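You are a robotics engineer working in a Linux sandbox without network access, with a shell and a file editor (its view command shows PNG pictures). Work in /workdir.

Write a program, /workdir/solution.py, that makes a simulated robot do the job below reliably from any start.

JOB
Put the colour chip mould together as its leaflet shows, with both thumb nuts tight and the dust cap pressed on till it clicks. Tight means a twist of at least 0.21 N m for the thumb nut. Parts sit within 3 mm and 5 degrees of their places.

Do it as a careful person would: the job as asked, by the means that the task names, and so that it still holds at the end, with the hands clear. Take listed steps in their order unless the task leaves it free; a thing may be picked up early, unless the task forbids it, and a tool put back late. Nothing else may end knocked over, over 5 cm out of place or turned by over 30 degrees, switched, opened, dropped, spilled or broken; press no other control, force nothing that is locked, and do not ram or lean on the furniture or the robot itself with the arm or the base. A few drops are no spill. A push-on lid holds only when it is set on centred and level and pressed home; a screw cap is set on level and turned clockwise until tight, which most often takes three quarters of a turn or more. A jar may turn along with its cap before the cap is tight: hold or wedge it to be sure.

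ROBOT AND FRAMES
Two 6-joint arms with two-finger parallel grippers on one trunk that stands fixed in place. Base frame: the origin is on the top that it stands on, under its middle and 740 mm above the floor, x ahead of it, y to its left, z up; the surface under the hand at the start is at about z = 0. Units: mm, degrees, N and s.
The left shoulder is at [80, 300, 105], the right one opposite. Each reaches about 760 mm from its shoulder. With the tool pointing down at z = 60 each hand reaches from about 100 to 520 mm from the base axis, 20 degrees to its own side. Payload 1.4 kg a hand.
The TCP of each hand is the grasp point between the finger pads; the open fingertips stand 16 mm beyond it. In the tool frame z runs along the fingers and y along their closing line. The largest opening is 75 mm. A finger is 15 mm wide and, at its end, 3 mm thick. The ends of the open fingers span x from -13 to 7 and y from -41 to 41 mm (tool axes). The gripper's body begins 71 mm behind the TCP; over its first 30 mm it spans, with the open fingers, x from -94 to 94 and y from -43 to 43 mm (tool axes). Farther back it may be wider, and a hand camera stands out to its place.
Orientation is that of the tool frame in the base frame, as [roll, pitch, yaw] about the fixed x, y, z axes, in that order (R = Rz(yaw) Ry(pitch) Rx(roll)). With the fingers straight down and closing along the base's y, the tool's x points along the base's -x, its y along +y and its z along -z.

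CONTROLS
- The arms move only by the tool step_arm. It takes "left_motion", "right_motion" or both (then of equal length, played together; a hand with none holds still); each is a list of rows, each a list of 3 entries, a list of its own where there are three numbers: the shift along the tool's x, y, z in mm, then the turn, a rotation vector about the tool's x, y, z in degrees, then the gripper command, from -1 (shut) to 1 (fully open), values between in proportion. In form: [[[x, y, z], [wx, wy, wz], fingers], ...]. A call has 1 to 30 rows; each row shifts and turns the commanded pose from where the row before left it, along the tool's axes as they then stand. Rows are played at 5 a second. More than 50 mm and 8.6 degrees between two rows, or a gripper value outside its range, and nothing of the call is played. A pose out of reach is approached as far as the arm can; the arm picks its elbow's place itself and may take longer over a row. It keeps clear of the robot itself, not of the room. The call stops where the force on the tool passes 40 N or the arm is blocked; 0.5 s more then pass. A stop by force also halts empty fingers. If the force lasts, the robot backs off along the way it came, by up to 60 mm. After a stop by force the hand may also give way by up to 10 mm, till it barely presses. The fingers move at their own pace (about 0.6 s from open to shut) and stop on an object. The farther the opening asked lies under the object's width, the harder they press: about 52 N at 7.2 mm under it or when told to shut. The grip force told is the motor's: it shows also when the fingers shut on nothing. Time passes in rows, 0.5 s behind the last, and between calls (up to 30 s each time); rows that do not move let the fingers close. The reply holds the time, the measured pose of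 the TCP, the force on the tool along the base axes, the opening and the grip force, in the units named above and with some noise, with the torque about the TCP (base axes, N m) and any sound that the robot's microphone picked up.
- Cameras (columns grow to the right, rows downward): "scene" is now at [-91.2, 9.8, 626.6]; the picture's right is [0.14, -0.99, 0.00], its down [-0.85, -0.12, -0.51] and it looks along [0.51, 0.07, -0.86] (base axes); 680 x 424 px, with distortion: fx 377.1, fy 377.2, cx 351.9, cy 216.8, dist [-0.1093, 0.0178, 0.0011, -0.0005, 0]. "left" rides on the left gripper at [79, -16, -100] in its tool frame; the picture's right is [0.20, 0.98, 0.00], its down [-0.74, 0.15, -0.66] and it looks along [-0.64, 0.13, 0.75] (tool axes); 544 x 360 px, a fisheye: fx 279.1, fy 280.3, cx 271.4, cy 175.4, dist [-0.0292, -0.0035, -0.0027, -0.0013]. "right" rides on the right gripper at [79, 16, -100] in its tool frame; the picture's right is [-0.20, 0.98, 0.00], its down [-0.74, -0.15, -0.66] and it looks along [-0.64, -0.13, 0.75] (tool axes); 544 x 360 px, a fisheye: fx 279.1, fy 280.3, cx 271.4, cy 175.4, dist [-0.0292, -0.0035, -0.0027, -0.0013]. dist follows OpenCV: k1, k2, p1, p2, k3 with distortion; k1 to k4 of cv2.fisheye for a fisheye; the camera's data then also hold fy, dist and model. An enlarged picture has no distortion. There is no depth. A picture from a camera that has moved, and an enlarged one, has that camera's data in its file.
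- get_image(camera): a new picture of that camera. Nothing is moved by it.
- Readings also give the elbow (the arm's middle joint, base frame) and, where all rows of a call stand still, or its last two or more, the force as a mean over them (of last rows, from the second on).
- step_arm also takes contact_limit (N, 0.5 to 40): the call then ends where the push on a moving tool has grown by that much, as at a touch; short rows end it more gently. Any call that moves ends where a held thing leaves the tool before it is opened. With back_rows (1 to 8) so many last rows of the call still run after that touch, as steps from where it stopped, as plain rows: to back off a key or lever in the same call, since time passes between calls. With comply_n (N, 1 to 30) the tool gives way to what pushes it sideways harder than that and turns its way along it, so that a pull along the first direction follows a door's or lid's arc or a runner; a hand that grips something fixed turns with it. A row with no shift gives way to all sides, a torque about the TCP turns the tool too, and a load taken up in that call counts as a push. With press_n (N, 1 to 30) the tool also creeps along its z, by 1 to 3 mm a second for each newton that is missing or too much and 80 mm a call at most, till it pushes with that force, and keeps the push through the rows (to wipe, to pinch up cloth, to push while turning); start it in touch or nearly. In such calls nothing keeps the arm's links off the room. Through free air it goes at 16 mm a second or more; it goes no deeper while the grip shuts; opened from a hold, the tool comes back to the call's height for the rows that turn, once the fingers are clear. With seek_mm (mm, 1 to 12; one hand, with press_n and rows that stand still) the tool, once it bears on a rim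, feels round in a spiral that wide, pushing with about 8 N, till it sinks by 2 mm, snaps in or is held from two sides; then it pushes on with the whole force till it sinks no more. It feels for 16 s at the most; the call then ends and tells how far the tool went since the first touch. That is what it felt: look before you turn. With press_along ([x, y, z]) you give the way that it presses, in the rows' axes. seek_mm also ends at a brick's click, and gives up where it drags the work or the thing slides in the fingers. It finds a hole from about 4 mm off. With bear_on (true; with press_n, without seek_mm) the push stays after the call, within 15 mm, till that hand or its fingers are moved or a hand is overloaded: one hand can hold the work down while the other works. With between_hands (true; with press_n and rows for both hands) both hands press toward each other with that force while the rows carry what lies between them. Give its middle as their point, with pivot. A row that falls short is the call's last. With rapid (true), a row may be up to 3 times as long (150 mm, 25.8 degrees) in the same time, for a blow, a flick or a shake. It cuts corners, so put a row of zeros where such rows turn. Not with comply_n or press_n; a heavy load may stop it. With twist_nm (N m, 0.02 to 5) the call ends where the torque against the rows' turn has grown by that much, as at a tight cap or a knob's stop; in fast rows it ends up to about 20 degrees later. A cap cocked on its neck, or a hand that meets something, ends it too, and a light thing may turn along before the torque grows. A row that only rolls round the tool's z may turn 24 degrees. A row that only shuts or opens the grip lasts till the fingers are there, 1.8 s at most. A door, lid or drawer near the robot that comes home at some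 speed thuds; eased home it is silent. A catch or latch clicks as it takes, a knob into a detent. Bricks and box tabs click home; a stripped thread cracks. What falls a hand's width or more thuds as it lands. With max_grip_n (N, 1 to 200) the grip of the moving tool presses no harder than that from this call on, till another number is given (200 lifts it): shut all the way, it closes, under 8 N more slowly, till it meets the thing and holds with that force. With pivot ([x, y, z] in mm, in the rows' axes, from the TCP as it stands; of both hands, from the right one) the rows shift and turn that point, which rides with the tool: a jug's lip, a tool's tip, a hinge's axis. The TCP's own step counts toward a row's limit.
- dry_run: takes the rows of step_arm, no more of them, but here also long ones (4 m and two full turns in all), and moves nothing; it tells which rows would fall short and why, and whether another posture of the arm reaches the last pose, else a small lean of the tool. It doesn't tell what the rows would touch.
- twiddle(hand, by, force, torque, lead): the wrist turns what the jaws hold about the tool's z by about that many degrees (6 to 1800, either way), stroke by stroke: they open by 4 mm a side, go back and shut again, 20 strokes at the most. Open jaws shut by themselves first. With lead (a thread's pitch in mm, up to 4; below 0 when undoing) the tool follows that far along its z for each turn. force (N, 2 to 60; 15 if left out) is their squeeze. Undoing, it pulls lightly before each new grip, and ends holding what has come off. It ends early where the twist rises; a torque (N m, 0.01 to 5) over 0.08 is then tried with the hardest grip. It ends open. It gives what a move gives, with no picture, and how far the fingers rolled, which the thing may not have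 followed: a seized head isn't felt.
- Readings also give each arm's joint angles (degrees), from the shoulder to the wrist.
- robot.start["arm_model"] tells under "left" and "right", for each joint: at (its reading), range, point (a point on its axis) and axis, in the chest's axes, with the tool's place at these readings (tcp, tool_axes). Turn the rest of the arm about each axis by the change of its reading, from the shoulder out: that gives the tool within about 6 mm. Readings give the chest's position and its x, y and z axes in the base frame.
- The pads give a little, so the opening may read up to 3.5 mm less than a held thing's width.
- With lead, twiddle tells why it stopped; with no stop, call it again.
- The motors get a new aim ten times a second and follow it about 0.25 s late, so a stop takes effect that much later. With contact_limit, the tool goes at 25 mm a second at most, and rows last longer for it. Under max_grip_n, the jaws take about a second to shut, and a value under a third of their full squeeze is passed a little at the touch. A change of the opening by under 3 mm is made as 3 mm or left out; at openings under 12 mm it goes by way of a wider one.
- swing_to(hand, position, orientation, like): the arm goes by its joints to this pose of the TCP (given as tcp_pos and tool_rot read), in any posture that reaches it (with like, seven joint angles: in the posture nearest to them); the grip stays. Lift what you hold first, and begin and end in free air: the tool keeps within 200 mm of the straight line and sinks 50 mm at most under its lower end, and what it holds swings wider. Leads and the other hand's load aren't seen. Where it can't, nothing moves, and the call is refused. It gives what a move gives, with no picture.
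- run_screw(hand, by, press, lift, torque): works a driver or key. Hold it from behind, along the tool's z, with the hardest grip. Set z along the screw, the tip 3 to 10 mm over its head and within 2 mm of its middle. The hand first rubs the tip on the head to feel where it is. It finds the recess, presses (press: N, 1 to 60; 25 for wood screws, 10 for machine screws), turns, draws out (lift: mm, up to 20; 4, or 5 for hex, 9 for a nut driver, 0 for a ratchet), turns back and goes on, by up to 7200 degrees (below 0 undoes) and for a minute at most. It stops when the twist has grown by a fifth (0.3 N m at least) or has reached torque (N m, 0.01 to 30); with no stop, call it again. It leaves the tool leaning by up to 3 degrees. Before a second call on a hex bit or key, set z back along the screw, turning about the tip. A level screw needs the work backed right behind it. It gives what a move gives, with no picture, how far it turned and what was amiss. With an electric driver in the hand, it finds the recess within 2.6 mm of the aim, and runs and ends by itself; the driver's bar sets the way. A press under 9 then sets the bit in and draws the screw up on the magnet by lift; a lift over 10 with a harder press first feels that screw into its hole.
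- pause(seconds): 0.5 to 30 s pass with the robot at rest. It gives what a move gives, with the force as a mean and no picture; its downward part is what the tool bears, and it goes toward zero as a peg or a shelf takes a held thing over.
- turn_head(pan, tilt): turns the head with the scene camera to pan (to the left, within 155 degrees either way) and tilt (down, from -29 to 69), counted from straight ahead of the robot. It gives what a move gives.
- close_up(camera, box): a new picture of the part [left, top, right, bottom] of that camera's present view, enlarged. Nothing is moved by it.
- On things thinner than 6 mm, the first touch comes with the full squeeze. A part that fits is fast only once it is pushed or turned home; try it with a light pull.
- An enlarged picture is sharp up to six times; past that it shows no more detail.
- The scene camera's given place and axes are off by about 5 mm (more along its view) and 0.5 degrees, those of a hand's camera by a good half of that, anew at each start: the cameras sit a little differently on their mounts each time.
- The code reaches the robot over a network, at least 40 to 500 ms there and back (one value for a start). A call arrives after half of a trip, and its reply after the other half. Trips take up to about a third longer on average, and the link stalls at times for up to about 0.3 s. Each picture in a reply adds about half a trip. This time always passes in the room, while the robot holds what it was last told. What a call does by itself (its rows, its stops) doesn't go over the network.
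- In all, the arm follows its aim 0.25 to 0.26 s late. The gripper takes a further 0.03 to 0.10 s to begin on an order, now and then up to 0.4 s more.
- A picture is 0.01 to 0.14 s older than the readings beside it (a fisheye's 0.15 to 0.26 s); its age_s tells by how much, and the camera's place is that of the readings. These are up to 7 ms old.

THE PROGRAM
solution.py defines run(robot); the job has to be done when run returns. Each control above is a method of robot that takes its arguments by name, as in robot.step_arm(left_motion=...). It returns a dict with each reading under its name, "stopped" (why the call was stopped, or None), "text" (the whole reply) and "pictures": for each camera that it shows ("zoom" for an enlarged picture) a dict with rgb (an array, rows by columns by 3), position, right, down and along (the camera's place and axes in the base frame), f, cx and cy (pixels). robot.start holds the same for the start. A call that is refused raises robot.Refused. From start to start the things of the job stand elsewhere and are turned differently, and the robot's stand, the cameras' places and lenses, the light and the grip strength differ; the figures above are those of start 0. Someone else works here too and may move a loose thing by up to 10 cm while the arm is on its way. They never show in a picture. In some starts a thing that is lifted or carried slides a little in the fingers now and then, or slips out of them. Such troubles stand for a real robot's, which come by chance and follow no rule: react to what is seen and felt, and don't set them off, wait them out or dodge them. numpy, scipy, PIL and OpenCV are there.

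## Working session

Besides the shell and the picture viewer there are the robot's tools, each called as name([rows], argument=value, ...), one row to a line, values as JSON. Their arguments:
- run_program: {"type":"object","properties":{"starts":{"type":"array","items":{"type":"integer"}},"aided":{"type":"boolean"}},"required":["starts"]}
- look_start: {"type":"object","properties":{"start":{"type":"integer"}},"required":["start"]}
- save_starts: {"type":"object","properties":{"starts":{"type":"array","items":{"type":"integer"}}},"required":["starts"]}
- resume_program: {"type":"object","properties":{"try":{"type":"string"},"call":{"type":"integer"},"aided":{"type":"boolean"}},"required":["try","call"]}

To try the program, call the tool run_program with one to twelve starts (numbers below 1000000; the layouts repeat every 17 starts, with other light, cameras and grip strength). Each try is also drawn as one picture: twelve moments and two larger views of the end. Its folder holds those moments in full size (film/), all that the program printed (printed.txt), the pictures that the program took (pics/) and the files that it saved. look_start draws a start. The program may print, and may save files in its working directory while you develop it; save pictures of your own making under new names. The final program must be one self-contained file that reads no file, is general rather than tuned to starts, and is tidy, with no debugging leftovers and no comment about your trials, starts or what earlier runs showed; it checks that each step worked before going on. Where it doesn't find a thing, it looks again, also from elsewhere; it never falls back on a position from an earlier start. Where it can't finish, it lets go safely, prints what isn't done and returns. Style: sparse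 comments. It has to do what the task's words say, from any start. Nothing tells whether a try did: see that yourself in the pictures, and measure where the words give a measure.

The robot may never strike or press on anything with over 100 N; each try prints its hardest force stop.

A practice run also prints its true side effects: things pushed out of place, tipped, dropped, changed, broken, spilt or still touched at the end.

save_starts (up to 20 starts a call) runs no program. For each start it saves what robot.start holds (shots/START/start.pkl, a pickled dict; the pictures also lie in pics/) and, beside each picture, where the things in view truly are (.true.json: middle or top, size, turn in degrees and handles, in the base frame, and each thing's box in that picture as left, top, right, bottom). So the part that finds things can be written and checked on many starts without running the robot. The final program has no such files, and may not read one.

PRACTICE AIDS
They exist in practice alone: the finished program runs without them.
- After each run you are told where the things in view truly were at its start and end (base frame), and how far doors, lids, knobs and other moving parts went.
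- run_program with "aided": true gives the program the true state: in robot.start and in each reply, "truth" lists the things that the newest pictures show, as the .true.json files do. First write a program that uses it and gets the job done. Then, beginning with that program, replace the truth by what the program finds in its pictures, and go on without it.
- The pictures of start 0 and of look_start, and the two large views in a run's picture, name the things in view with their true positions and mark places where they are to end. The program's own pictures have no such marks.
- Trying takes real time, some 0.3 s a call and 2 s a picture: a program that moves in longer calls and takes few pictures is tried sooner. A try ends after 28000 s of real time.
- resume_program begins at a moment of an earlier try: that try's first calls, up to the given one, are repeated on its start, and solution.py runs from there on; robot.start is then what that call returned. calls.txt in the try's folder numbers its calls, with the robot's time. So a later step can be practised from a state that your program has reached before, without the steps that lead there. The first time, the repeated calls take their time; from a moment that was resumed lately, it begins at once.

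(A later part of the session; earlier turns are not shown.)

```bash
cd /workdir && cat src/e_arm.py src/f_plan.py
```

```text
# ---------------------------------------------------------------- the arms

class Chain:
    """Kinematics of one arm, from the robot's own model of it."""

    def __init__(self, model, chest):
        real = norm(model['axis'], axis=1) > 0.5
        self.at, self.range, self.point, self.axis = (np.array(model[key], float)[real]
                                                      for key in ('at', 'range', 'point', 'axis'))
        self.point, self.axis = self.point + chest, unit(self.axis)
        self.home = pose(np.add(model['tcp'], chest),
                         Rotation.from_matrix(np.transpose(model['tool_axes'])).as_matrix())
        wrist = self.point[5] + self.axis[5] * ((self.point[4] - self.point[5]) @ self.axis[5])
        self.wrist = apply(inv(self.home), wrist)
        self.links = norm(np.diff([*self.point[1:4], wrist], axis=0), axis=1)
        self.offset = norm((self.point[1] - self.point[0])[:2])
        at = self.angles(self.home)
        self.sign = np.sign(np.diag([self.angles(self.tool(self.at + d)) - at for d in np.eye(6)]))
        self.zero = self.at - self.sign * at
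        self.range[2, 0] = self.zero[2] + 22

    def frames(self, q):
        """The tool's pose, a point on each joint and each joint's axis."""
        T, points, axes = np.eye(4), [], []
        for point, axis, by in zip(self.point, self.axis, q - self.at):
            points.append(apply(T, point))
            axes.append(T[:3, :3] @ axis)
            R = turn(axis * by)
            T = T @ pose(point - R @ point, R)
        return T @ self.home, np.array(points), np.array(axes)

    def tool(self, q):
        return self.frames(q)[0]

    def angles(self, T):
        upper, fore, hand = self.links
        x, z = T[..., :3, 0], T[..., :3, 2]
        W = T[..., :3, 3] + T[..., :3, :3] @ self.wrist - (*self.point[0, :2], self.point[1, 2])
        out = unit(W * (1, 1, 0))
        pitch = np.arctan2((z * out).sum(-1), z[..., 2]) % (2 * np.pi)
        r = (W * out).sum(-1) - self.offset - hand * np.sin(pitch)
        h = W[..., 2] - hand * np.cos(pitch)
        c = (r * r + h * h - upper ** 2 - fore ** 2) / (2 * upper * fore)
        elbow = np.where(c < 1, np.arccos(np.clip(c, -1, 1)), 1 - c)
        shoulder = np.arctan2(r, h) - np.arctan2(fore * np.sin(elbow), upper + fore * np.cos(elbow))
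        ahead = out * np.cos(pitch)[..., None] - UP * np.sin(pitch)[..., None]
        return np.degrees(np.stack([
            np.arctan2(W[..., 1], W[..., 0]), shoulder, elbow, pitch - shoulder - elbow,
            np.arcsin(np.clip((z * np.cross(UP, out)).sum(-1), -1, 1)),
            np.arctan2((np.cross(ahead, x) * z).sum(-1), (ahead * x).sum(-1))], -1))

    def joints(self, T):
        return self.zero + self.sign * self.angles(T)

    def slack(self, q):
        return np.minimum(q - self.range[:, 0], self.range[:, 1] - q).min(-1)

    def burden(self, q):
        """Rough torque of the arm's own weight on each joint, N m."""
        T, points, axes = self.frames(q)
        middles = np.array([points[1:3].mean(0), points[2:4].mean(0), points[4], apply(T, (-35, 0, -110))])
        weights = np.array([13, 10, 7, 9]) * (np.arange(6)[:, None] <= (1, 2, 4, 5))
        levers = (weights[:, :, None] * (middles - points[:, None])).sum(1) / 1000
        return (np.cross(levers, -UP) * axes).sum(1)


class Arm:
    """An arm with its camera. T is where the tool truly is; read and aim are in the motors' terms."""
    PLAY = 0.15

    def __init__(self, robot, name, belief):
        self.robot, self.name, self.belief = robot, name, belief
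        self.side = 1 if name == 'left' else -1
        self.chain = Chain(robot.start['arm_model'][name], robot.start['chest position'])
        self.offsets = belief.add(np.zeros(6), 1.5)
        self.play = belief.add(np.zeros(6), self.PLAY)
        self.give = belief.add([0, 0.03, 0, 0.7, 0.6, 0.6], [0, 0.08, 0.12, 0.4, 0.4, 0.8])
        self.base = belief.add(np.zeros(6), [9, 3, 3, 0.5, 0.7, 0.1])
        self.slots = [*self.offsets, *self.play, *self.give, *self.base]
        self.mount = belief.add(np.zeros(6), [3, 3, 3, 0.35, 0.35, 0.35])
        self.lens_slots = [*self.slots, *self.mount]
        self.q = self.load = self.origin = None
        self.note(robot.start)
        self.aim, self.lag, self.fingers = self.read, np.zeros(3), 1.0
        self.lens = robot.start['pictures'][name]
        self.seat = inv(self.read) @ camera_pose(self.lens)

    def note(self, reply):
        position, rot, self.opening = (reply[f'{self.name}_{key}'] for key in ('tcp_pos', 'tool_rot', 'opening'))
        self.reply = reply
        self.stand(pose(position, Rotation.from_euler('xyz', rot, degrees=True).as_matrix()))

    def stand(self, read):
        before = self.q
        self.read, self.q = read, self.chain.joints(read)
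        self.torques = self.chain.burden(self.q)
        self.rest = inv(self.chain.tool(self.q)) @ self.read
        if before is not None:
            keep = np.exp(-np.abs(self.q - before) / 8)
            self.belief.fade(self.play, keep, np.diag(self.PLAY ** 2 * (1 - keep ** 2)))

    def footing(self, x):
        foot = pose(self.chain.point[0])
        return moved(foot, x[self.base]) @ inv(foot)

    def bend(self, x, torques):
        return x[self.offsets] + x[self.play] + x[self.give] * torques

    def pose(self, x):
        return self.footing(x) @ self.chain.tool(self.q + self.bend(x, self.torques)) @ self.rest

    @property
    def T(self):
        return self.pose(self.belief.x)

    @property
    def shape(self):
        return hand_shape(round(self.opening), self.side)

    def bodies(self):
        """Corners of convex bodies that hold the links and the hand."""
        joints, ball = self.chain.frames(self.q)[1], corners([-42] * 3, [42] * 3)
        return ([np.r_[a + ball, b + ball] for a, b in zip(joints[1:4], joints[2:5])]
                + [apply(self.T, solid.points) for solid in self.shape.solids])

    def eye(self, x, lens=None):
        return moved(self.pose(x) @ self.seat, x[self.mount])

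    def joints(self, T):
        """About the joint readings at which the tool truly stands at T; takes arrays of poses too."""
        x = self.belief.x
        return self.chain.joints(inv(self.footing(x)) @ T) - x[self.offsets]

    def tool(self, q):
        x = self.belief.x
        return self.footing(x) @ self.chain.tool(q + x[self.offsets])

    def reading(self, T):
        """What the motors read when the tool truly stands at T."""
        x = self.belief.x
        bare = inv(self.footing(x)) @ T
        q = self.chain.joints(bare)
        rest = inv(self.chain.tool(q)) @ bare
        return self.chain.tool(q - self.bend(x, self.chain.burden(q - x[self.offsets]))) @ rest

    def play_rows(self, rows, **options):
        self.note(self.robot.step_arm(**{self.name + '_motion': rows}, **options))

    def follow(self, aims, step=25.0, still=1):
        """Plays rows through these aims; raises Failed if the arm is stopped."""
        rows, marks, at = [], [], self.aim
        for aim in aims:
            way, start = twist_to(at, aim), at
            n = int(max(norm(way[:3]) / step, norm(way[3:]) / 8)) + 1
            for i in range(1, n + 1):
                to = moved(start, way * i / n)
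                rows.append([*twist_to(at, to).reshape(2, 3).tolist(), self.fingers])
                marks.append(at := to)
        rows += [[[0, 0, 0], [0, 0, 0], self.fingers]] * still
        marks += [at] * still
        for i in range(0, len(rows), 30):
            self.play_rows(rows[i:i + 30])
            if self.reply['stopped']:
                self.aim = self.read
                raise Failed(f'the {self.name} arm was stopped: {self.reply["stopped"]}')
            self.aim = marks[i:i + 30][-1]

    def trace(self, poses, step=25.0, still=1):
        self.follow([pose(self.lag) @ self.reading(T) for T in poses], step, still)

    def go(self, T, within=1.0, tries=4, step=15.0):
        """Goes straight to T through free air and makes up for sag and friction."""
        for _ in range(tries):
            self.trace([T], step)
            miss = self.reading(T)[:3, 3] - self.read[:3, 3]
            if norm(miss * (1, 1, 0.4)) < within:
                break
            self.lag = self.lag + 0.7 * miss

    def grip(self, opening, squeeze=None):
        self.fingers = float(np.clip(opening / 37.5 - 1, -1, 1))
        self.play_rows([[[0, 0, 0], [0, 0, 0], self.fingers]] * 2, **({'max_grip_n': squeeze} if squeeze else {}))

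    def look(self, points):
        """An enlarged picture that holds these points, as far as the camera sees them."""
        size = np.array(self.lens['rgb'].shape[1::-1])
        uv = np.clip(to_pixels(self.lens, apply(inv(self.eye(self.belief.x)), points)), 0, size)
        half = np.clip(np.ptp(uv, axis=0).max() / 2 + 12, 46, 165)
        middle = np.clip((uv.min(0) + uv.max(0)) / 2, half, size - half)
        reply = self.robot.close_up(camera=self.name, box=[int(v) for v in (*(middle - half), *(middle + half))])
        self.stand(camera_pose(reply['pictures']['zoom']) @ inv(self.seat))
        return View(reply['pictures']['zoom'], self)


# ---------------------------------------------------------------- planning

class Move:
    """One pick and place: the tool stands at part.T @ take, then at goal @ leave."""

    def __init__(self, arm, take, width, opening, goal, leave, seat, cost):
        self.arm, self.take, self.width, self.opening = arm, take, width, opening
        self.goal, self.leave, self.seat, self.cost = goal, leave, seat, cost


class Planner:
    """Finds the cheapest chain of grips that brings a part to a seat, by way of free spots if need be."""
    HOVER = 45.0
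    REGRIP = 14.0

    def __init__(self, arms, room):
        self.arms, self.room = arms, room

    def clearance(self, shape, T, limit, apart=()):
        for thing in self.room():
            if thing not in apart:
                limit = gap(shape, T, thing.shape, thing.T, limit)
        return limit

    def rough_costs(self, arm, tools, floor):
        """What reach, lean and nearness to the floor cost at these tool poses."""
        q = arm.joints(tools)
        slack = np.minimum(arm.chain.slack(q), arm.chain.slack(arm.joints(raised(tools, self.HOVER))) + 2)
        over = (tools[:, 2, :3] @ hand_shape(10, arm.side).points.T).min(1) + tools[:, 2, 3] - floor
        wrist = (tools[:, :3, 3] + tools[:, :3, :3] @ arm.chain.wrist)[:, :2]
        foot = arm.chain.point[0, :2]
        along = np.clip(((wrist - foot) @ -foot) / ((wrist - foot) ** 2).sum(1), 0, 1)
        clear = ((norm(foot + along[:, None] * (wrist - foot), axis=1) > 85) & (norm(wrist - foot, axis=1) > 130)
                 & (norm(wrist - foot * (1, -1), axis=1) > 170) & (slack > 3) & (over > 0.6))
        lean = np.degrees(np.arccos(np.clip(-tools[:, 2, 2], -1, 1)))
        cost = (lean / 25) ** 2 + 25 / np.maximum(slack, 3) + 2.5 / np.maximum(over, 0.6)
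        return np.where(clear, cost + 6 * np.abs(tools[:, 2, 1]) + 0.004 * np.abs(q[:, 5]), np.inf)

    def room_cost(self, arm, tool, width, part):
        """What the things around cost at this tool pose, and the opening that fits between them."""
        best = np.inf, 0
        for spare, extra in ((12, 0), (7, 1.5), (4.5, 4)):
            opening = min(75, round(width + spare))
            hand = hand_shape(opening, arm.side)
            if extra < best[0] and self.clearance(hand, tool, 1, [part]) > 0.4:
                near = 6 - self.clearance(hand, raised(tool, 5), 6, [part])
                best = min(best, (extra + near ** 2 / 3, opening))
        return best

    def plan(self, part, seats, rests):
        """The first move toward a seat; seats and rests are poses."""
        kind = part.kind
        states = np.array([part.T, *seats, *rests])
        is_seat = (np.arange(len(states)) > 0) & (np.arange(len(states)) <= len(seats))
        poses = states[:, None] @ kind.alike
        up = np.where(is_seat[:, None, None], kind.alike[:, 2, :3], poses[..., 2, :3])
        down, level = -up @ kind.grips[:, :3, 2].T, np.abs(up @ kind.grips[:, :3, 1].T)
        least = np.cos(np.radians(np.where(is_seat, 16, 62)))[:, None, None]
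        s, a, g = np.nonzero((down > least) & (level < (0.14 if kind.turned else 0.6)))
        tools = poses[s, a] @ kind.grips[g]
        floors = np.array([kind.bottom(T) for T in states])
        count = len(kind.grips)
        cost = np.full((*poses.shape[:2], 2 * count), np.inf)
        for i, arm in enumerate(self.arms):
            change = np.minimum(0.02 * np.abs(arm.joints(tools) - arm.q).max(1), 2) * (s == 0)
            cost[s, a, i * count + g] = (self.rough_costs(arm, tools, floors[s]) + kind.flaws[g] / 2 + change
                                         + 25 * (1 - down[s, a, g]) * is_seat[s])
        table, openings = cost.min(1), {}
        for _ in range(2500):
            route, total = self.cheapest(table, is_seat)
            steps = [(s, cost[s, :, w].argmin(), w) for s, w in route]
            fresh = [step for step in steps if step not in openings]
            if not fresh:
                break
            for s, a, w in fresh:
                extra, openings[s, a, w] = self.room_cost(self.arms[w // count], poses[s, a] @ kind.grips[w % count],
                                                          kind.widths[w % count], part)
                cost[s, a, w] += extra
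                table[s, w] = cost[s, :, w].min()
        if fresh or not steps:
            raise Failed(f'no grip brings the {kind.name} to its place')
        (_, a, w), (s, b, _) = steps[:2]
        grip = kind.grips[w % count]
        return Move(self.arms[w // count], kind.alike[a] @ grip, kind.widths[w % count],
                    [openings[step] for step in steps[:2]], states[s], kind.alike[b] @ grip,
                    s - 1 if is_seat[s] else None, total)

    def cheapest(self, table, is_seat):
        """The cheapest route from state 0 as (state, way of gripping) pairs, and its cost."""
        to_go, rounds = np.where(is_seat, 0, np.inf), []
        for _ in range(4):
            ends = table + to_go[:, None]
            ends[0] = np.inf
            end = ends.argmin(0)
            costs = table + ends.min(0) + self.REGRIP
            way = costs.argmin(1)
            to_go = np.where(is_seat, 0, costs.min(1))
            rounds.append((way, end))
        route, state = [], 0
        while np.isfinite(to_go[0]) and not is_seat[state]:
            way, end = rounds.pop()
            route += [(state, way[state]), (end[way[state]], way[state])]
            state = route[-1][0]
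        return route, to_go[0]

    def path(self, arm, goal, least_lift=0):
        """Legs of tool poses to the goal, with the arm tipped back at the shoulder as far as is needed."""
        load = arm.load

        def room(T):
            free = self.clearance(arm.shape, T, 18, [load])
            return self.clearance(load.shape, T @ load.local, free, [load]) if load else free

        start, end = arm.joints(arm.T), arm.joints(goal)
        need = min(room(arm.T), room(goal)) - 1
        for lift in (0, 4, 8, 12, 17, 23, 30):
            back = lift * np.eye(6)[1]
            stops = [start, start - back, end - back, end] if lift else [start, end]
            legs = [self.leg(arm, a, b) for a, b in zip(stops, stops[1:])]
            if lift >= least_lift and all(room(T) >= need for leg in legs for T in leg):
                break
        return legs

    @staticmethod
    def leg(arm, a, b):
        far = norm(np.diff([arm.tool(q)[:3, 3] for q in np.linspace(a, b, 5)], axis=0), axis=1).sum()
        n = int(max(far / 18, np.abs(b - a).max() / 4.5)) + 2
        return [arm.tool(a + (b - a) * (1 - np.cos(np.pi * i / n)) / 2) for i in range(1, n + 1)]
```

```bash
cd /workdir && cat src/g_look.py
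```

```text
# ---------------------------------------------------------------- finding things

class Lost(Failed):
    """A part is not where it was believed to be."""

    def __init__(self, part):
        super().__init__(f'the {part.kind.name} is not where it was')
        self.part = part


class Lookout:
    """Knows the things in the room and finds them."""

    def __init__(self, robot):
        self.robot, self.belief = robot, Belief()
        self.head = Head(robot, self.belief)
        self.arms = [Arm(robot, name, self.belief) for name in ('left', 'right')]
        self.things, self.misled = [], []
        self.board = self.bolster = None
        self.add(STAND, np.eye(4), 0, 0)

    def add(self, kind, T, shifts, turns):
        self.things.append(Thing(self.belief, kind, T, spread(T, shifts, turns)))
        return self.things[-1]

    def forget(self, thing):
        self.things.remove(thing)
        self.misled.append((thing.kind, thing.T[:3, 3]))

    def room(self):
        return self.things

    def mould(self):
        """The bolster and the parts that sit on it."""
        return [self.bolster] + [thing for thing in self.things if isinstance(thing.parent, Thing)]

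    def loose(self, kind):
        return [thing for thing in self.things if thing.kind is kind and not thing.parent]

    @staticmethod
    def outline(thing, margin=0.0):
        points = thing.shape.points
        return apply(thing.T, corners(points.min(0) - margin, points.max(0) + margin))

    def screen(self, view, thing, apart=()):
        """Notes in the view what may hide this thing."""
        hands = [arm for arm in self.arms if arm is view.camera and (thing is None or thing.kind is not FINGERS)]
        view.block([other for other in hands + self.things[1:] if other not in (thing, *apart)])

    def observe(self, thing, view, least=0.55):
        """Fits the thing where it is expected and learns from it if the picture bears it out."""
        self.screen(view, thing)
        fit = self.belief.match(thing, view)
        good = fit.score > least and fit.surprise < 40
        if good:
            self.belief.learn(thing, view, fit)
        return good

    def floors(self, point, part=None):
        """The heights of the tops that lie under a point."""
        plumb = point - np.outer(range(0, 60, 3), UP)
        return [0.0] + [apply(thing.T, solid.points)[:, 2].max() for thing in self.things[1:]
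                        if thing is not part and (thing.parent or thing.kind in (BOARD, BOLSTER, PLATE))
                        for solid in thing.shape.solids if solid.distance(apply(inv(thing.T), plumb)).min() < 0.5]

    def settle(self, part, T, view, doubt):
        """Takes the part to be at T, but resting on what lies under it."""
        kind = part.kind
        if kind.turned:
            T = max(T @ kind.alike[::24], key=lambda T: T[2, 2])
            T = pose(T[:3, 3]) @ spin(z=np.degrees(np.arctan2(T[1, 2], T[0, 2]))) @ spin(y=angle(T[:3, 2], UP))
        up = max([*T[:3, :3].T, *-T[:3, :3].T], key=lambda v: v[2])
        flat = angle(up, UP) < 4
        if flat:
            T = pose(T[:3, 3], swing(up, UP) @ T[:3, :3])
        levels = self.floors(T[:3, 3], part) + ([BOARD_TOP + 8] if kind is PLATE else [])
        sunk = min((level - kind.bottom(T) for level in levels), key=abs)
        if abs(sunk) < doubt + 1:
            T = pose(view.at_height(T[:3, 3], T[2, 3] + sunk), T[:3, :3])
        sure = flat and abs(sunk) < doubt + 1
        part.put(T, spread(T, (doubt, doubt, 0.4 if sure else 2), (0.4, 0.4, 4) if sure else 4))

    @staticmethod
    def guesses(kind, view, point, floor):
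        """All the ways that a part may lie on that floor and be seen at this point."""
        return [pose(view.at_height(point, floor + T[2, 3]), T[:3, :3]) for T in kind.stances]

    def inspect(self, arm, part):
        """Finds from close by how a loose part lies, and whether a missing one lies near it."""
        kind, at = part.kind, part.T[:3, 3]
        view = arm.look(at + corners([-kind.radius - 25] * 3, [kind.radius + 25] * 3) * (1, 1, 0.3))
        self.screen(view, part)
        hits = sweep(kind, kind.shape, [part.T, *self.guesses(kind, view, at, kind.bottom(part.T))], view, 20)
        fit = polish(kind, kind.shape, hits, view, part.T)
        if not self.plausible(kind, fit, view, part):
            raise Lost(part)
        self.settle(part, fit.T, view, 4)
        if not self.observe(part, view):
            raise Lost(part)
        for other in PARTS[1:]:
            self.scan(other, [view], least=0.68)

    def plausible(self, kind, fit, view, part=None):
        """Whether a fit has clear edges and the right colour, and isn't just another loose part."""
        body = view.cover([apply(fit.T, solid.points) for solid in kind.shape.solids])
        others = view.cover([apply(thing.T, thing.shape.points) for thing in self.things
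                             if thing is not part and thing.kind in PARTS[1:] and not thing.parent])
        return (fit.score > 0.5 and fit.seen > 2.5 * kind.radius
                and view.tints[kind.colour][body].mean() > 0.3 and others[body].mean() < 0.6)

    def seeds(self, kind, view, strict):
        """Points, each with the floor under it, where edges of this kind's colour are not yet explained."""
        scale = view.scale(view.at_height(view.eye[:3, 3] + view.eye[:3, 2], 10))
        known = [thing for thing in self.things if thing.kind in (STAND, LEAFLET)
                 or strict and not (kind is BOLSTER and thing in self.mould())]
        bodies = [apply(thing.T, solid.points) for thing in known
                  for solid in thing.shape.solids[{STAND: 2, BOARD: 1}.get(thing.kind, 0):]]
        bodies += [body for arm in self.arms for body in arm.bodies()[-7 * (arm is view.camera):]]
        tint = cv2.dilate(view.tints[kind.colour].astype(np.uint8), np.ones((5, 5))) > 0
        found = []
        for uv in view.knots(tint & ~view.cover(bodies, 3 * scale), (2 + 0.7 * kind.half[1]) * scale)[:12]:
            ray = view.ray(uv)
            if ray[2] < -0.3:
                line = [view.at_height(view.eye[:3, 3] + ray, z) for z in range(75, 9, -5)]
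                point = next((p for p in line if p[2] < max(self.floors(p)) + 12), line[-1])
                if -30 < point[0] < 540 and abs(point[1] - self.board.T[1, 3]) < 500:
                    found.append((point, min(max(self.floors(point)), BOARD_TOP if kind is BOLSTER else 99)))
        return found

    def candidates(self, kind, shape, views, strict):
        """Fits of this kind with their views, the best first; places that have misled before count less."""
        def merit(entry):
            doubts = sum(norm(entry[0].T[:3, 3] - spot) < 20 for other, spot in self.misled if other is kind)
            return entry[0].evidence - 0.12 * doubts * entry[0].seen

        seeds, found = [], []
        for view in views:
            self.screen(view, None, self.mould() if kind is BOLSTER else ())
            seeds += [(np.abs(view.pixels(point) / view.size - 0.5).max(), point, floor, view)
                      for point, floor in self.seeds(kind, view, strict)]
        seeds.sort(key=lambda seed: seed[0])
        for i, (_, point, floor, view) in enumerate(seeds):
            if all(seed[3] is view or norm(seed[1] - point) > 0.4 * kind.radius for seed in seeds[:i]):
                hits = sweep(kind, shape, self.guesses(kind, view, point, floor), view, 0.75 * kind.radius + 4)
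                found.append((polish(kind, shape, hits[:3], view, flips=False), hits, view))
        found = [(polish(kind, shape, [fit.T, *hits[3:]], view), view)
                 for fit, hits, view in sorted(found, key=merit, reverse=True)[:3 * kind.count + 1] if fit.seen]
        return [entry for entry in sorted(found, key=merit, reverse=True) if merit(entry) > 0]

    def scan(self, kind, views, strict=True, least=0.56):
        """Adds the missing parts of this kind that the views show."""
        missing = kind.count - sum(thing.kind is kind for thing in self.things)
        for fit, view in self.candidates(kind, kind.shape, views, strict) if missing else ():
            if missing and fit.score > least and self.plausible(kind, fit, view):
                missing -= 1
                part = self.add(kind, fit.T, 0, 0)
                self.settle(part, fit.T, view, 10)
                self.observe(part, view, 0.5)

    def locate_bolster(self, views):
        """Finds the bolster with all that it carries."""
        shape = bolster_shape()
        for thing in self.mould()[1:]:
            shape.join(thing.shape, inv(self.bolster.T) @ thing.T)
        for fit, view in self.candidates(BOLSTER, shape, views, True)[:1]:
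            if fit.score > 0.55:
                self.bolster = self.bolster or self.add(BOLSTER, fit.T, 0, 0)
                self.settle(self.bolster, min(fit.T @ BOLSTER.alike, key=lambda T: norm(twist_to(T, self.bolster.T)[3:])),
                            view, 10)
                self.observe(self.bolster, view, 0.45)
                return True
        return False

    def locate_board(self, view):
        patches = view.patches('blue', BOARD_TOP)
        if patches:
            middle, size, yaw = cv2.minAreaRect(patches[0])
            T = shift(*middle) @ spin(z=(yaw + 90 * (size[0] > size[1]) + 90) % 180 - 90)
            self.board = self.board or self.add(BOARD, T, 0, 0)
            self.board.put(T, spread(T, (8, 12, 0), (0, 0, 1.5)))
        return bool(patches)

    def locate_cloths(self, view):
        """Notes the heaps of cloth beside the board as mounds."""
        for rim in view.patches('orange', 0):
            rim, layers = np.c_[rim, np.zeros(len(rim))], []
            for z, share in ((0, 0.95), (35, 0.9), (70, 0.7)):
                cut = cv2.intersectConvexConvex(*(np.float32(view.at_height(rim, h)[:, :2]) for h in (0, z + 1)))[1]
                if cut is not None:
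                    layers += [(*p, z) for p in cut.mean(0) + share * (cut[:, 0] - cut.mean(0))]
            if layers[-1][2]:
                self.add(CLOTH, np.eye(4), 0, 0).shape = Shape(4.0, [Solid(layers)])

    def free_spots(self, part):
        """A few places on the board that lie well clear of everything."""
        probe = Shape(1.0, [block((-1, -1, 0), (1, 1, 1))])
        grid = [apply(self.board.T, (x, y, 15)) for x in range(-105, 106, 30) for y in range(-270, 271, 30)]
        others = [thing for thing in self.things[1:] if thing is not part]
        shapes = [(Shape(1.0, thing.shape.solids[thing is self.board:]), thing.T) for thing in others]
        free = np.array([min(gap(probe, pose(p), shape, T, 70) for shape, T in shapes) for p in grid])
        merit = np.where(free > part.kind.radius + 12, free - 0.1 * norm(grid - self.bolster.T[:3, 3], axis=1), -np.inf)
        spots = []
        while len(spots) < 5 and np.isfinite(merit.max()):
            spots.append(grid[merit.argmax()][:2])
            merit[norm(np.array(grid)[:, :2] - spots[-1], axis=1) < 80] = -np.inf
        return spots
```

```bash
cd /workdir && cat src/h_job.py src/i_job.py
```

```text
# ---------------------------------------------------------------- handling

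class Seat:
    """A place for a part on a host. The part enters depth mm above it, coming from aside mm along its x."""

    def __init__(self, host, local, depth, aside=0.0):
        self.host, self.local, self.depth, self.aside = host, local, depth, aside
        self.part = None

    @property
    def T(self):
        return self.host.T @ self.local

    def holds(self, part):
        return norm((self.T - part.T)[:3, 3]) < 2.8 and part.kind.turn_between(self.T, part.T) < 4.5


class Hands(Lookout):
    """Takes parts and sets them into their seats."""

    def __init__(self, robot):
        super().__init__(robot)
        self.planner = Planner(self.arms, self.room)
        self.parked = set()

    def travel(self, arm, goal, least_lift=0):
        self.parked.discard(arm)
        for leg in self.planner.path(arm, goal, least_lift):
            arm.trace(leg, 45)

    def park(self, arm):
        if arm not in self.parked:
            aside = np.clip(self.board.T[1, 3] + 200 * arm.side, -300, 300)
            heading = spin(z=np.degrees(np.arcsin(aside / 330)))
            self.travel(arm, shift(60, 300 * arm.side) @ heading @ shift(330, 0, 190) @ spin(y=160), 8)
            self.parked.add(arm)

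    def use(self, arm):
        for other in self.arms:
            if other is not arm:
                self.park(other)

    def calibrate(self, arm):
        """Learns the errors of the arm and its camera from the fingers and the bolster."""
        self.use(arm)
        fingers = Thing(self.belief, FINGERS, arm.T, np.zeros((6, 6)))
        fingers.put(arm.T, np.zeros((6, 6)), arm)
        middle = self.bolster.T[:3, 3]
        heading = np.degrees(np.arctan2(*(middle - arm.chain.point[0])[1::-1]))
        for yaw, lean, roll, opening in ((0, 0, 0, 70), (60, 15, -8, 40), (10, -22, 8, 15), (-60, 5, 8, 55)):
            for outward in range(0, 50, 10):
                R = (spin(z=heading) @ spin(y=-outward) @ spin(z=yaw) @ spin(y=180 + lean) @ spin(x=roll))
                T = pose(middle - apply(R, arm.seat[:3, 3] + (230 + outward) * unit(np.array([-0.42, 0, 0.9])))) @ R
                T = raised(T, max(0, 105 - apply(T, arm.shape.points)[:, 2].min()))
                if arm.chain.slack(arm.joints(T)) > 4 and self.planner.clearance(arm.shape, T, 30) > 20:
                    arm.grip(opening)
                    self.travel(arm, T)
                    view = arm.look(np.r_[self.outline(self.bolster), apply(arm.T, [(0, 0, -25)])])
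                    fingers.shape = arm.shape
                    self.observe(fingers, view, 0.45)
                    self.observe(self.bolster, view)
                    break

    def rests(self, part):
        """Poses on free spots of the board in which the part may be put down to be gripped anew."""
        kind = part.kind
        faces = kind.faces if (part.T @ kind.alike)[:, 2, 2].max() < 0.5 else kind.faces[:1]
        poses = [spin(z=yaw) @ face for face in faces
                 for yaw in range(0, 1 if kind.turned and face[2, 2] ** 2 > 0.5 else 360, 30)]
        return [shift(x, y, BOARD_TOP - kind.bottom(T)) @ T for x, y in self.free_spots(part) for T in poses]

    def plan(self, part, seats):
        return self.planner.plan(part, [seat.T for seat in seats], self.rests(part))

    def approach(self, part, seats):
        """Looks at the part from close by and settles on a way to grip it."""
        move = self.plan(part, seats)
        for _ in range(4):
            arm, hover = move.arm, drawn_back(part.T @ move.take, Planner.HOVER)
            self.use(arm)
            self.travel(arm, hover)
            arm.grip(min(75, move.width + 25))
            self.inspect(arm, part)
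            move = self.plan(part, seats)
            off = twist_to(hover, drawn_back(part.T @ move.take, Planner.HOVER))
            if move.arm is arm and norm(off[:3]) < 25 and norm(off[3:]) < 25:
                return move
        raise Lost(part)

    def take(self, part, move):
        arm = move.arm

        def at(height):
            return drawn_back(part.T @ move.take, height)

        arm.grip(move.opening[0])
        arm.go(at(Planner.HOVER - 10), 3)
        arm.go(at(apply(part.T, part.shape.points)[:, 2].max() - apply(at(0), PAD)[2] + 7), 1.5)
        part.loosen((1, 1, 0), (0, 0, 1))
        if not self.observe(part, arm.look(self.outline(part, 4))):
            raise Lost(part)
        arm.go(at(4), 1.0)
        arm.go(at(0), 0.8)
        arm.grip(0, part.kind.squeeze)
        if abs(arm.opening - move.width + 1.5) > 3.5:
            arm.grip(move.opening[0])
            raise Lost(part)
        held, closing = inv(arm.T) @ part.T, move.take[:3, 1]
        held = pose(held[:3, 3] * (1, 0, 1), swing(held[:3, :3] @ closing, (0, 1, 0)) @ held[:3, :3])
        part.put(arm.T @ held, spread(held, (1.2, 0.3, 1.2), (0.7, 2, 0.7)), arm)
        arm.load, arm.origin = part, arm.T
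        arm.go(drawn_back(arm.T, Planner.HOVER), 3, step=12)
        self.check_load(arm, arm.look(self.outline(part, 6)))

    def check_load(self, arm, view):
        """Finds how the part now lies in the fingers."""
        part = arm.load
        for slid in (1, 4, 10):
            self.belief.fade(part.own, 1, spread(part.local, (slid, 0.1, slid), (0.2, 2.5 * slid, 0.2)))
            if arm.opening > 3 and self.observe(part, view, 0.5):
                return
        raise Failed(f'the {part.kind.name} is not seen in the hand')

    def tool_for(self, goal, move):
        """The tool's pose that brings its load to the goal."""
        part = move.arm.load
        T = goal @ move.leave @ inv(move.take)
        if part.kind.turned:
            R = (goal @ move.leave @ part.local)[:3, :3]
            T = pose(T[:3, 3], swing(R[:, 2], T[:3, 2]) @ R)
        return T @ inv(part.local)

    def release(self, arm, opening, up=UP):
        part, arm.load, arm.lag = arm.load, None, np.zeros(3)
        part.put(part.T, spread(part.T, 2, 3))
        arm.trace([raised(arm.T, -1)])
        arm.grip(opening)
        arm.trace([pose(up * (Planner.HOVER + 5)) @ arm.T], 8)

    def lower(self, arm, T, spare):
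        """Lowers the load toward the tool's pose T till it bears on something."""
        arm.go(raised(T, spare), 1.5)
        for height in np.linspace(spare, -4, int(spare / 6) + 2)[1:]:
            arm.trace([raised(T, height)], 2.5)
            if arm.T[2, 3] - T[2, 3] > height + 5:
                break

    def put_down(self, move):
        arm = move.arm
        self.travel(arm, raised(self.tool_for(move.goal, move), Planner.HOVER - 15))
        self.check_load(arm, arm.look(self.outline(arm.load, 6)))
        self.lower(arm, self.tool_for(move.goal, move), 5)
        self.release(arm, move.opening[1])

    def put_back(self, arm):
        """Returns the load to where it was taken; forgets it if it has left the fingers."""
        part = arm.load
        arm.grip(0)
        if arm.opening < 3:
            arm.load = None
            self.forget(part)
            return
        arm.trace([raised(arm.T, 30)], 8)
        self.travel(arm, raised(arm.origin, Planner.HOVER))
        self.lower(arm, arm.origin, 20)
        self.release(arm, arm.opening + 10)

    def find_host(self, host, view):
        for shifted in (0.5, 4, 12):
            self.bolster.loosen((shifted, shifted, 0), (0, 0, shifted / 2))
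            if self.observe(self.bolster, view, 0.5):
                return host is self.bolster or self.observe(host, view)
        raise Lost(self.bolster)

    def stir(self, arm, T, radius):
        """Circles round T, to let the load find its way in."""
        hold, kind = pose(arm.load.T[:3, 3]), arm.load.kind
        twist = 0 if kind.turned else 50 * radius / kind.radius ** 1.2
        a = np.linspace(0, 4 * np.pi, 17)
        size = np.abs(np.sin(a / 4)) ** 0.5
        arm.trace([shift(*(radius * k * np.array([np.cos(b), np.sin(b)]))) @ hold
                   @ spin(z=twist * k * np.sin(1.5 * b)) @ inv(hold) @ T for b, k in zip(a, size)])

    def height(self, arm, seat):
        return apply(inv(seat.T), arm.load.T[:3, 3])[2]

    def push_in(self, arm, seat, at):
        """Lowers the load step by step; the soft arm presses with about 0.7 N for each mm that it lags."""
        height, stuck = self.height(arm, seat), 0
        while height > (2.3 if stuck else 1.0):
            inside = height < seat.depth - 3
            if stuck > 2 + inside:
                return False
            if stuck:
                self.stir(arm, at(height - (1 + 6 * stuck if inside else 4.5)), 2 if inside else 1 + 1.5 * stuck)
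            else:
                arm.trace([at(max(height - (12 if inside else 8), -5))], 3)
            height, before = self.height(arm, seat), height
            stuck = 0 if height < before - 1.5 else stuck + 1
        return True

    def insert(self, move, seat):
        arm, part, depth = move.arm, move.arm.load, seat.depth

        def at(height, aside=0.0):
            return self.tool_for(seat.T @ shift(aside, 0, height), move)

        def sight(points):
            view = arm.look(np.r_[points, self.outline(part, 3)])
            self.check_load(arm, view)
            self.find_host(seat.host, view)

        top = apply(self.bolster.T, self.bolster.shape.points)[:, 2].max()
        self.travel(arm, at(max(depth + 25, top + 8 - part.kind.bottom(seat.T)), seat.aside))
        sight(self.outline(self.bolster))
        for _ in range(4):
            if arm.chain.slack(arm.joints(at(0))) < 1 or self.planner.clearance(arm.shape, at(0), 1, [part]) < -1:
                raise Failed(f'the {part.kind.name} has slid too far in the fingers')
            arm.go(at(depth + 7 + 4 * seat.aside, seat.aside), 1.2, step=8)
            sight(apply(seat.T, corners(-part.kind.half - 15, part.kind.half + 15)))
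            if seat.aside:
                arm.go(at(depth + 6, seat.aside), 1.2, 2, step=6)
            for height in (4, 2.5):
                arm.go(at(depth + height, -0.1 * seat.aside), 0.5, 2)
            if self.push_in(arm, seat, at):
                return
            arm.trace([at(depth + 8)], 5)
        raise Failed(f'the {part.kind.name} does not go in')

    def confirm(self, arm, part, seat):
        """Looks whether the part sits in the seat, and if so notes that."""
        view = arm.look(np.r_[self.outline(part, 30)])
        nearest = min(seat.T @ part.kind.alike, key=lambda T: norm(twist_to(T, part.T)[3:]))
        part.put(nearest, spread(nearest, (0.8, 0.8, 1.5), 1.2), seat.host)
        self.find_host(seat.host, view)
        if self.observe(part, view) and seat.holds(part):
            seat.part = part
        else:
            part.put(part.T, spread(part.T, 3, 5))


# ---------------------------------------------------------------- the job

class Job(Hands):
    def recover(self, trouble):
        """Frees the hands after a mishap and finds what has gone astray."""
        for arm in self.arms:
            if arm.load:
                self.put_back(arm)
            elif arm not in self.parked:
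                arm.trace([drawn_back(arm.T, np.clip(110 - arm.T[2, 3], 0, 50))], 10)
        if isinstance(trouble, Lost):
            self.forget(trouble.part)

    def install(self, kind, seats):
        """Brings a part of this kind one move nearer to one of the seats."""
        self.find(kind)
        part = min(self.loose(kind), key=lambda part: self.plan(part, seats).cost)
        move = self.approach(part, seats)
        self.take(part, move)
        if move.seat is None:
            self.put_down(move)
        else:
            seat = seats[move.seat]
            self.insert(move, seat)
            self.release(move.arm, move.opening[1], seat.T[:3, 2])
            self.confirm(move.arm, part, seat)

    def fill(self, kind, seats):
        trouble = None
        for _ in range(6 + 5 * len(seats)):
            try:
                if trouble:
                    self.recover(trouble)
                trouble = None
                self.install(kind, [seat for seat in seats if not seat.part])
            except Failed as failure:
                trouble = failure
            if all(seat.part for seat in seats):
                return [seat.part for seat in seats]
        raise Failed(f'the {kind.name} is not in its place')

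    def assemble(self):
        self.survey()
        for arm in self.arms:
            self.calibrate(arm)
        bolster, ends = self.bolster, (np.eye(4), spin(z=180))
        self.fill(RUNNER, [Seat(bolster, shift(z=1), 12)])
        inserts = self.fill(INSERT, [Seat(bolster, end @ shift(28.5, 0, 1), 12, 3.5) for end in ends])
        self.fill(CORE_PIN, [Seat(insert, shift(9.3, 11, 13.5), 12.5) for insert in inserts])
        self.fill(GUIDE_PIN, [Seat(bolster, end @ shift(58, -16, 9), 12) for end in ends])
        plate, = self.fill(PLATE, [Seat(bolster, shift(z=21), 32.3)])
        self.fill(NUT, [Seat(bolster, end @ shift(80, 0, 43), 12.3) for end in ends])


def run(robot):
    try:
        Job(robot).assemble()
    except Failed as trouble:
        print('Not done:', trouble)
```

```bash
cd /workdir && cat z_truth.py z_debug.py dev.py tscan.py build.sh show.py; ls runs shots | head -80
```

```text
# ---- dev only: coarse survey from the truth
def _survey(self):
    th=self.robot.start['truth'];K={k.name:k for k in(RUNNER,INSERT,CORE_PIN,GUIDE_PIN,PLATE,NUT,BUSH,RING,CAP)}
    by=[t for t in th if t['name']=='top plate'][0]['centre'][1]+20
    self.board=self.add(BOARD,shift(315,by),(3,3,0),(0,0,.5));self.add(LEAFLET,shift(497,by,2),0,0)
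    for arm in self.arms: self.park(arm)
    th=self.robot.get_image(camera='scene')['truth']
    for t in th:
        T=pose(t['centre'],turn([0,0,t['yaw']])) if 'yaw' in t else None
        if t['name']=='mould bolster':
            self.bolster=self.add(BOLSTER,raised(T,-12),(2,2,.2) if t['tilt']<1 else 4,(.1,.1,1) if t['tilt']<1 else 6)
        elif t['name'] in K:
            self.add(K[t['name']],T@spin(y=t['tilt'] if K[t['name']].turned else 0),3,5)
Job.survey=_survey

def _find(self,kind):
    if self.loose(kind): return
    for arm in self.arms: self.park(arm)
    for t in self.robot.get_image(camera='scene')['truth']:
        if t['name']==kind.name and all(norm(o.T[:3,3]-t['centre'])>8 for o in self.things if o.kind is kind):
            self.add(kind,pose(t['centre'],turn([0,0,t.get('yaw',0)]))@spin(y=t['tilt'] if kind.turned else 0),3,5)
    if not self.loose(kind): raise Failed('not found')
Job.find=_find
_push=Hands.push_in
def _push2(self,arm,seat,at):
    return _push(self,arm,seat,at) or self.height(arm,seat)<seat.depth-5
Hands.push_in=_push2
_conf=Hands.confirm
def _conf2(self,arm,part,seat):
    T=part.T
    _conf(self,arm,part,seat)
    th=self.robot.get_image(camera=arm.name)['truth']
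    _p('  TRUTH',[(t['name'],t['centre'],t.get('yaw'),t.get('tilt')) for t in th if t['name'] in(part.kind.name,'mould bolster')])
    if not seat.part and part.kind in (CORE_PIN,GUIDE_PIN,NUT):
        part.put(T,spread(T,1,2),seat.host);seat.part=part
Hands.confirm=_conf2


# ---- dev only: logging
import time as _time, pickle as _pickle
_N=[0];_LOG=open('log.txt','w');_T0=_time.time()
np.set_printoptions(suppress=True,linewidth=200,precision=1)
def _p(*a): print('%5.0f'%(_time.time()-_T0),*a,file=_LOG,flush=True)
def _save(view,items,label):
    im=np.clip(view.rgb,0,255).astype(np.uint8)
    for shape,T,col in items:
        rows=view.outline(shape,T)
        if len(rows):
            for u,v in view.pixels(apply(T,rows[:,:3])): im[int(round(v)),int(round(u))]=col
    im=np.ascontiguousarray(im[:,:,::-1]);_N[0]+=1
    cv2.putText(im,'%d %s'%(_N[0],label),(4,18),0,.6,(0,255,255),1);cv2.imwrite('o%03d.jpg'%_N[0],im,[1,92]);return _N[0]
def _wrap(cls,name,after=None,before=None):
    f=getattr(cls,name)
    def g(self,*a,**k):
        if before: before(self,*a,**k)
        r=f(self,*a,**k)
        if after: after(r,self,*a,**k)
        return r
    setattr(cls,name,g)
def _match(fit,self,thing,view):
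    T=thing.T;d=twist_to(T,fit.T);R=T[:3,:3]
    n=_save(view,[(thing.shape,T,(255,0,0)),(thing.shape,fit.T,(0,255,0))],'%s %.2f'%(thing.kind.name,fit.score))
    _p('  o%d %s score %.2f seen %.0f sur %.0f d'%(n,thing.kind.name,fit.score,fit.seen,fit.surprise),R@d[:3],R@d[3:],'at',fit.T[:3,3])
_wrap(Belief,'match',_match)
_search=search
def search(kind,guesses,view,*a,**k):
    fit=_search(kind,guesses,view,*a,**k)
    if isinstance(view.camera,Arm):
        n=_save(view,[(kind.shape,fit.T,(0,255,0))],'search %s %.2f'%(kind.name,fit.score))
        _p('  o%d search %s %.2f'%(n,kind.name,fit.score),fit.T[:3,3],'axis',fit.T[:3,2]*10)
    return fit
def _plan(m,self,part,*a):
    T=part.T@m.take;G=m.goal@m.leave
    _p('plan',part.kind.name,m.arm.name,'cost %.1f'%m.cost,'from',T[:3,3],'z',T[:3,2]*10,'to',G[:3,3],'z',G[:3,2]*10,'seat',m.seat,m.opening)
_wrap(Planner,'plan',_plan)
_wrap(Arm,'grip',lambda r,s,o,*a:_p('  grip',s.name,o,'->',s.opening,s.reply[s.name+'_grasp_force']))
def _go(r,s,T,*a,**k): _p('  go',T[:3,3],'miss',s.T[:3,3]-T[:3,3],turn_of(s.T[:3,:3]@T[:3,:3].T),'lag',s.lag)
_wrap(Arm,'go',_go)
_wrap(Hands,'height',lambda r,s,arm,seat:_p('  height %.1f'%r,'off',apply(inv(seat.T),arm.load.T[:3,3])[:2],'F',arm.reply[arm.name+'_contact_force']))
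_wrap(Hands,'stir',before=lambda s,arm,T,r:_p('  stir',r))
_wrap(Hands,'check_load',lambda r,s,arm,v:_p('  held',arm.load.local[:3,3],'axis',arm.load.local[:3,2]*57.3))
def _inst(r,s,arm,part,seat): _p('INSTALLED' if seat.part else 'NOT SEATED',part.kind.name,twist_to(seat.T,part.T),'clock',arm.reply['clock'],'call',_CALLS[0])
_wrap(Hands,'confirm',_inst)
_wrap(Job,'recover',before=lambda s,t:_p('TROUBLE',t,'call',_CALLS[0]))
_CALLS=[0]
class _Count:
    def __init__(s,r): s._r=r
    def __getattr__(s,n):
        f=getattr(s._r,n)
        if n in('start','Refused'): return f
        def g(*a,**k):
            _CALLS[0]+=1;return f(*a,**k)
        return g
_run=run
def run(robot): _run(_Count(robot))
def _note(r,s,reply):
    for line in reply.get('text','').split('\n'):
        if 'sound' in line or 'heard' in line or 'click' in line: _p('  SOUND',line)
    if reply.get('stopped'): _p('  STOPPED',reply['stopped'])
_wrap(Arm,'note',_note)
_wrap(Hands,'calibrate',lambda r,s,arm:_p('CAL',arm.name,s.belief.x[arm.lens_slots]))
import os
os.environ['OMP_NUM_THREADS']=os.environ['OPENBLAS_NUM_THREADS']='1'
import glob,pickle,json,sys,os
for _f in sorted(glob.glob('/workdir/src/*.py')): exec(compile(open(_f).read(),_f,'exec'),globals())
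np.set_printoptions(suppress=True,linewidth=170,precision=2)
def load(f):
    p=json.load(open(f+'.json')); p['rgb']=cv2.imread(f+'.png')[:,:,::-1].copy(); return p
def draw(view,items,k=1,gain=1.0):
    im=np.clip(view.rgb*gain,0,255).astype(np.uint8)
    if k!=1: im=cv2.resize(im,None,fx=k,fy=k,interpolation=cv2.INTER_CUBIC)
    for it in items:
        shape,T=it[:2]; col=it[2] if len(it)>2 else (0,255,0)
        rows=view.outline(shape,T)
        if len(rows):
            for u,v in (view.pixels(apply(T,rows[:,:3]))+.5)*k-.5: im[int(round(v)),int(round(u))]=col
    return im
def montage(ims,out,cols=3,labels=None,scale=1):
    h=max(i.shape[0] for i in ims);w=max(i.shape[1] for i in ims)
    W=np.zeros((h*((len(ims)+cols-1)//cols),w*min(cols,len(ims)),3),np.uint8)
    for n,i in enumerate(ims):
        i=np.ascontiguousarray(i).astype(np.uint8)
        if labels: cv2.putText(i,str(labels[n]),(4,16),0,.5/min(scale,1)**.5,(255,255,0),1)
        W[(n//cols)*h:(n//cols)*h+i.shape[0],(n%cols)*w:(n%cols)*w+i.shape[1]]=i
    if scale!=1: W=cv2.resize(W,None,fx=scale,fy=scale,interpolation=cv2.INTER_AREA)
    cv2.imwrite(out,W[:,:,::-1])
def rpose(r,h): return pose(r[h+'_tcp_pos'],Rotation.from_euler('xyz',r[h+'_tool_rot'],degrees=True).as_matrix())
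class Fixed:
    def __init__(s,T): s.T=T;s.belief=Belief();s.lens_slots=[]
    def eye(s,x,lens): return s.T
def view_of(pic,eye=None): return View(pic,Fixed(camera_pose(pic) if eye is None else eye))
class FakeRobot:
    def __init__(s,n): s.start=pickle.load(open('/workdir/shots/%d/start.pkl'%n,'rb'))
KINDS={k.name:k for k in(RUNNER,INSERT,CORE_PIN,GUIDE_PIN,PLATE,NUT,BUSH,RING,CAP)}
def survey_log(n):
    return pickle.load(open(glob.glob('/workdir/runs/00[678]_start%d/log.pkl'%n)[0],'rb'))
def truth_of(n):
    D=survey_log(n); out=[]
    for th in [D['start']['truth']]+[e['r'].get('truth',[]) for e in D['log'] if 'r' in e]:
        for t in th:
            if 'centre' in t and not any(o['name']==t['name'] and norm(np.subtract(o['centre'],t['centre']))<4 for o in out): out.append(t)
    return out
def truth_job(n):
    J=Job(FakeRobot(n)); th=truth_of(n)
    by=[t for t in th if t['name']=='top plate'][0]['centre'][1]+20
    J.board=J.add(BOARD,shift(315,by),0,0);J.add(LEAFLET,shift(497,by,2),0,0)
    for t in th:
        if 'yaw' not in t: continue
        T=pose(t['centre'],turn([0,0,t['yaw']]))
        if t['name']=='mould bolster': J.bolster=J.add(BOLSTER,raised(T,-12),1,1)
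        elif t['name'] in KINDS: J.add(KINDS[t['name']],T@spin(y=t['tilt'] if KINDS[t['name']].turned else 0),3,5)
    return J
from dev import *
import time
_c=Lookout.candidates;VERB=os.environ.get('V','')
def _cand(s,k,*a):
    r=_c(s,k,*a)
    if VERB and VERB in k.name+' all': print('  ',k.name,['%s %.2f/%.0f'%(f.T[:3,3].round().astype(int),f.score,f.evidence) for f,v in r[:k.count+3]])
    return r
Lookout.candidates=_cand
def offline(n):
    D=survey_log(n); R=FakeRobot(0); R.start=D['start']; J=Job(R)
    pics=[e['pic'] for e in D['log'] if e['tag'] in('scene','tile')]
    th=truth_of(n); by=[t for t in th if t['name']=='top plate'][0]['centre'][1]+20
    for arm in J.arms:
        h=np.degrees(np.arcsin(np.clip(by+200*arm.side,-300,300)/330))
        arm.stand(shift(60,300*arm.side)@spin(z=h)@shift(330,0,190)@spin(y=160))
    t0=time.time()
    first=View(D['start']['pictures']['scene'],J.head); J.locate_board(first); b0=J.board.T[:2,3]
    scene=View(pics[0],J.head)
    J.locate_board(scene); ok=J.observe(J.board,scene,0.45)
    L=J.add(LEAFLET,J.board.T@shift(182,0,2),(8,25,0),(0,0,3)); ok2=J.observe(L,scene,0.45)
    J.locate_cloths(scene)
    views=[View(p,J.head) for p in pics[1:]]
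    J.locate_bolster(views)
    for k in PARTS: J.scan(k,views)
    out='%d t%.0f board0 %s board %s %s leaf %s %s |'%(n,time.time()-t0,np.round(b0-(315,by)),np.round(J.board.T[:2,3]-(315,by)),ok,np.round(L.T[:2,3]-(497,by)),ok2)
    worst=0
    tb=[t for t in th if 'bolster' in t['name']][0]; off=J.bolster.T[:3,3]-(np.array(tb['centre'])-(0,0,12)); J.off=off
    for t in th:
        k=KINDS.get(t['name'],BOLSTER if 'bolster' in t['name'] else None)
        if not k: continue
        c=np.array(t['centre'])-(0,0,12*(k is BOLSTER))+off
        P=min((p for p in J.things if p.kind is k),key=lambda p:norm(p.T[:3,3]-c),default=None)
        if P is None or norm(P.T[:3,3]-c)>18: out+=' MISS %s %s'%(k.name,c.round()); continue
        tilt=angle(P.T[:3,2],UP); tt=t['tilt']
        if len(k.alike)==48: tilt=min(tilt,180-tilt); tt=min(tt,180-tt)
        worst=max(worst,norm(P.T[:3,3]-c))
        if abs(tilt-tt)>10: out+=' tilt %s %d/%d'%(k.name,tilt,tt)
        elif k is INSERT and abs((np.degrees(np.arctan2(P.T[1,0],P.T[0,0]))-t['yaw']+180)%360-180)>10: out+=' yaw insert'
    print(out,'n',len(J.things),'worst %.0f'%worst,flush=True)
    ims=[]
    for v in [scene]+views[::-1]:
        v.eye=J.head.eye(J.belief.x,v.lens); v.block([])
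        im=draw(v,[(p.shape,p.T,(0,255,0) if p.kind in PARTS else (255,0,255)) for p in J.things[1:] if p.kind is not CLOTH])
        m=v.cover([s.points for p in J.things if p.kind is CLOTH for s in p.shape.solids]+[b for a in J.arms for b in a.bodies()]+[s.points for s in STAND.shape.solids[2:]])
        im[m]=im[m]*.6+(0,90,0); ims.append(im)
    montage(ims[1:],'v/s%d.png'%n,3,scale=.85); montage(ims[:1],'v/w%d.png'%n,1)
    return J,views
if __name__=='__main__':
    for n in sys.argv[1:]: offline(int(n))
#!/bin/bash
# usage: build.sh [extra dev files]
cd /workdir; cat src/*.py "$@" > solution.py; python3 -m py_compile solution.py
import sys,glob
from dev import *
d=sorted(glob.glob('runs/%s*'%sys.argv[1]))[-1]
ims=[cv2.imread('%s/o%03d.jpg'%(d,int(n)))[:,:,::-1] for n in sys.argv[2:]]
n=len(ims);cols=min(n,4 if n>6 or n==4 else 3)
montage(ims,'v/a.png',cols,scale=min(1,1700/(cols*max(i.shape[1] for i in ims))))
runs:
002_start5
003_start5
004_start5
005_start5
006_start0
006_start11
006_start4
006_start8
007_start1
007_start2
007_start3
007_start5
007_start6
007_start7
007_start9
008_start10
008_start12
008_start13
008_start14
008_start15
008_start16
009_start14
009_start31
010_start5
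011_start5
012_start5

shots:
0
1
10
11
12
13
14
15
16
2
3
4
5
6
7
8
9
```

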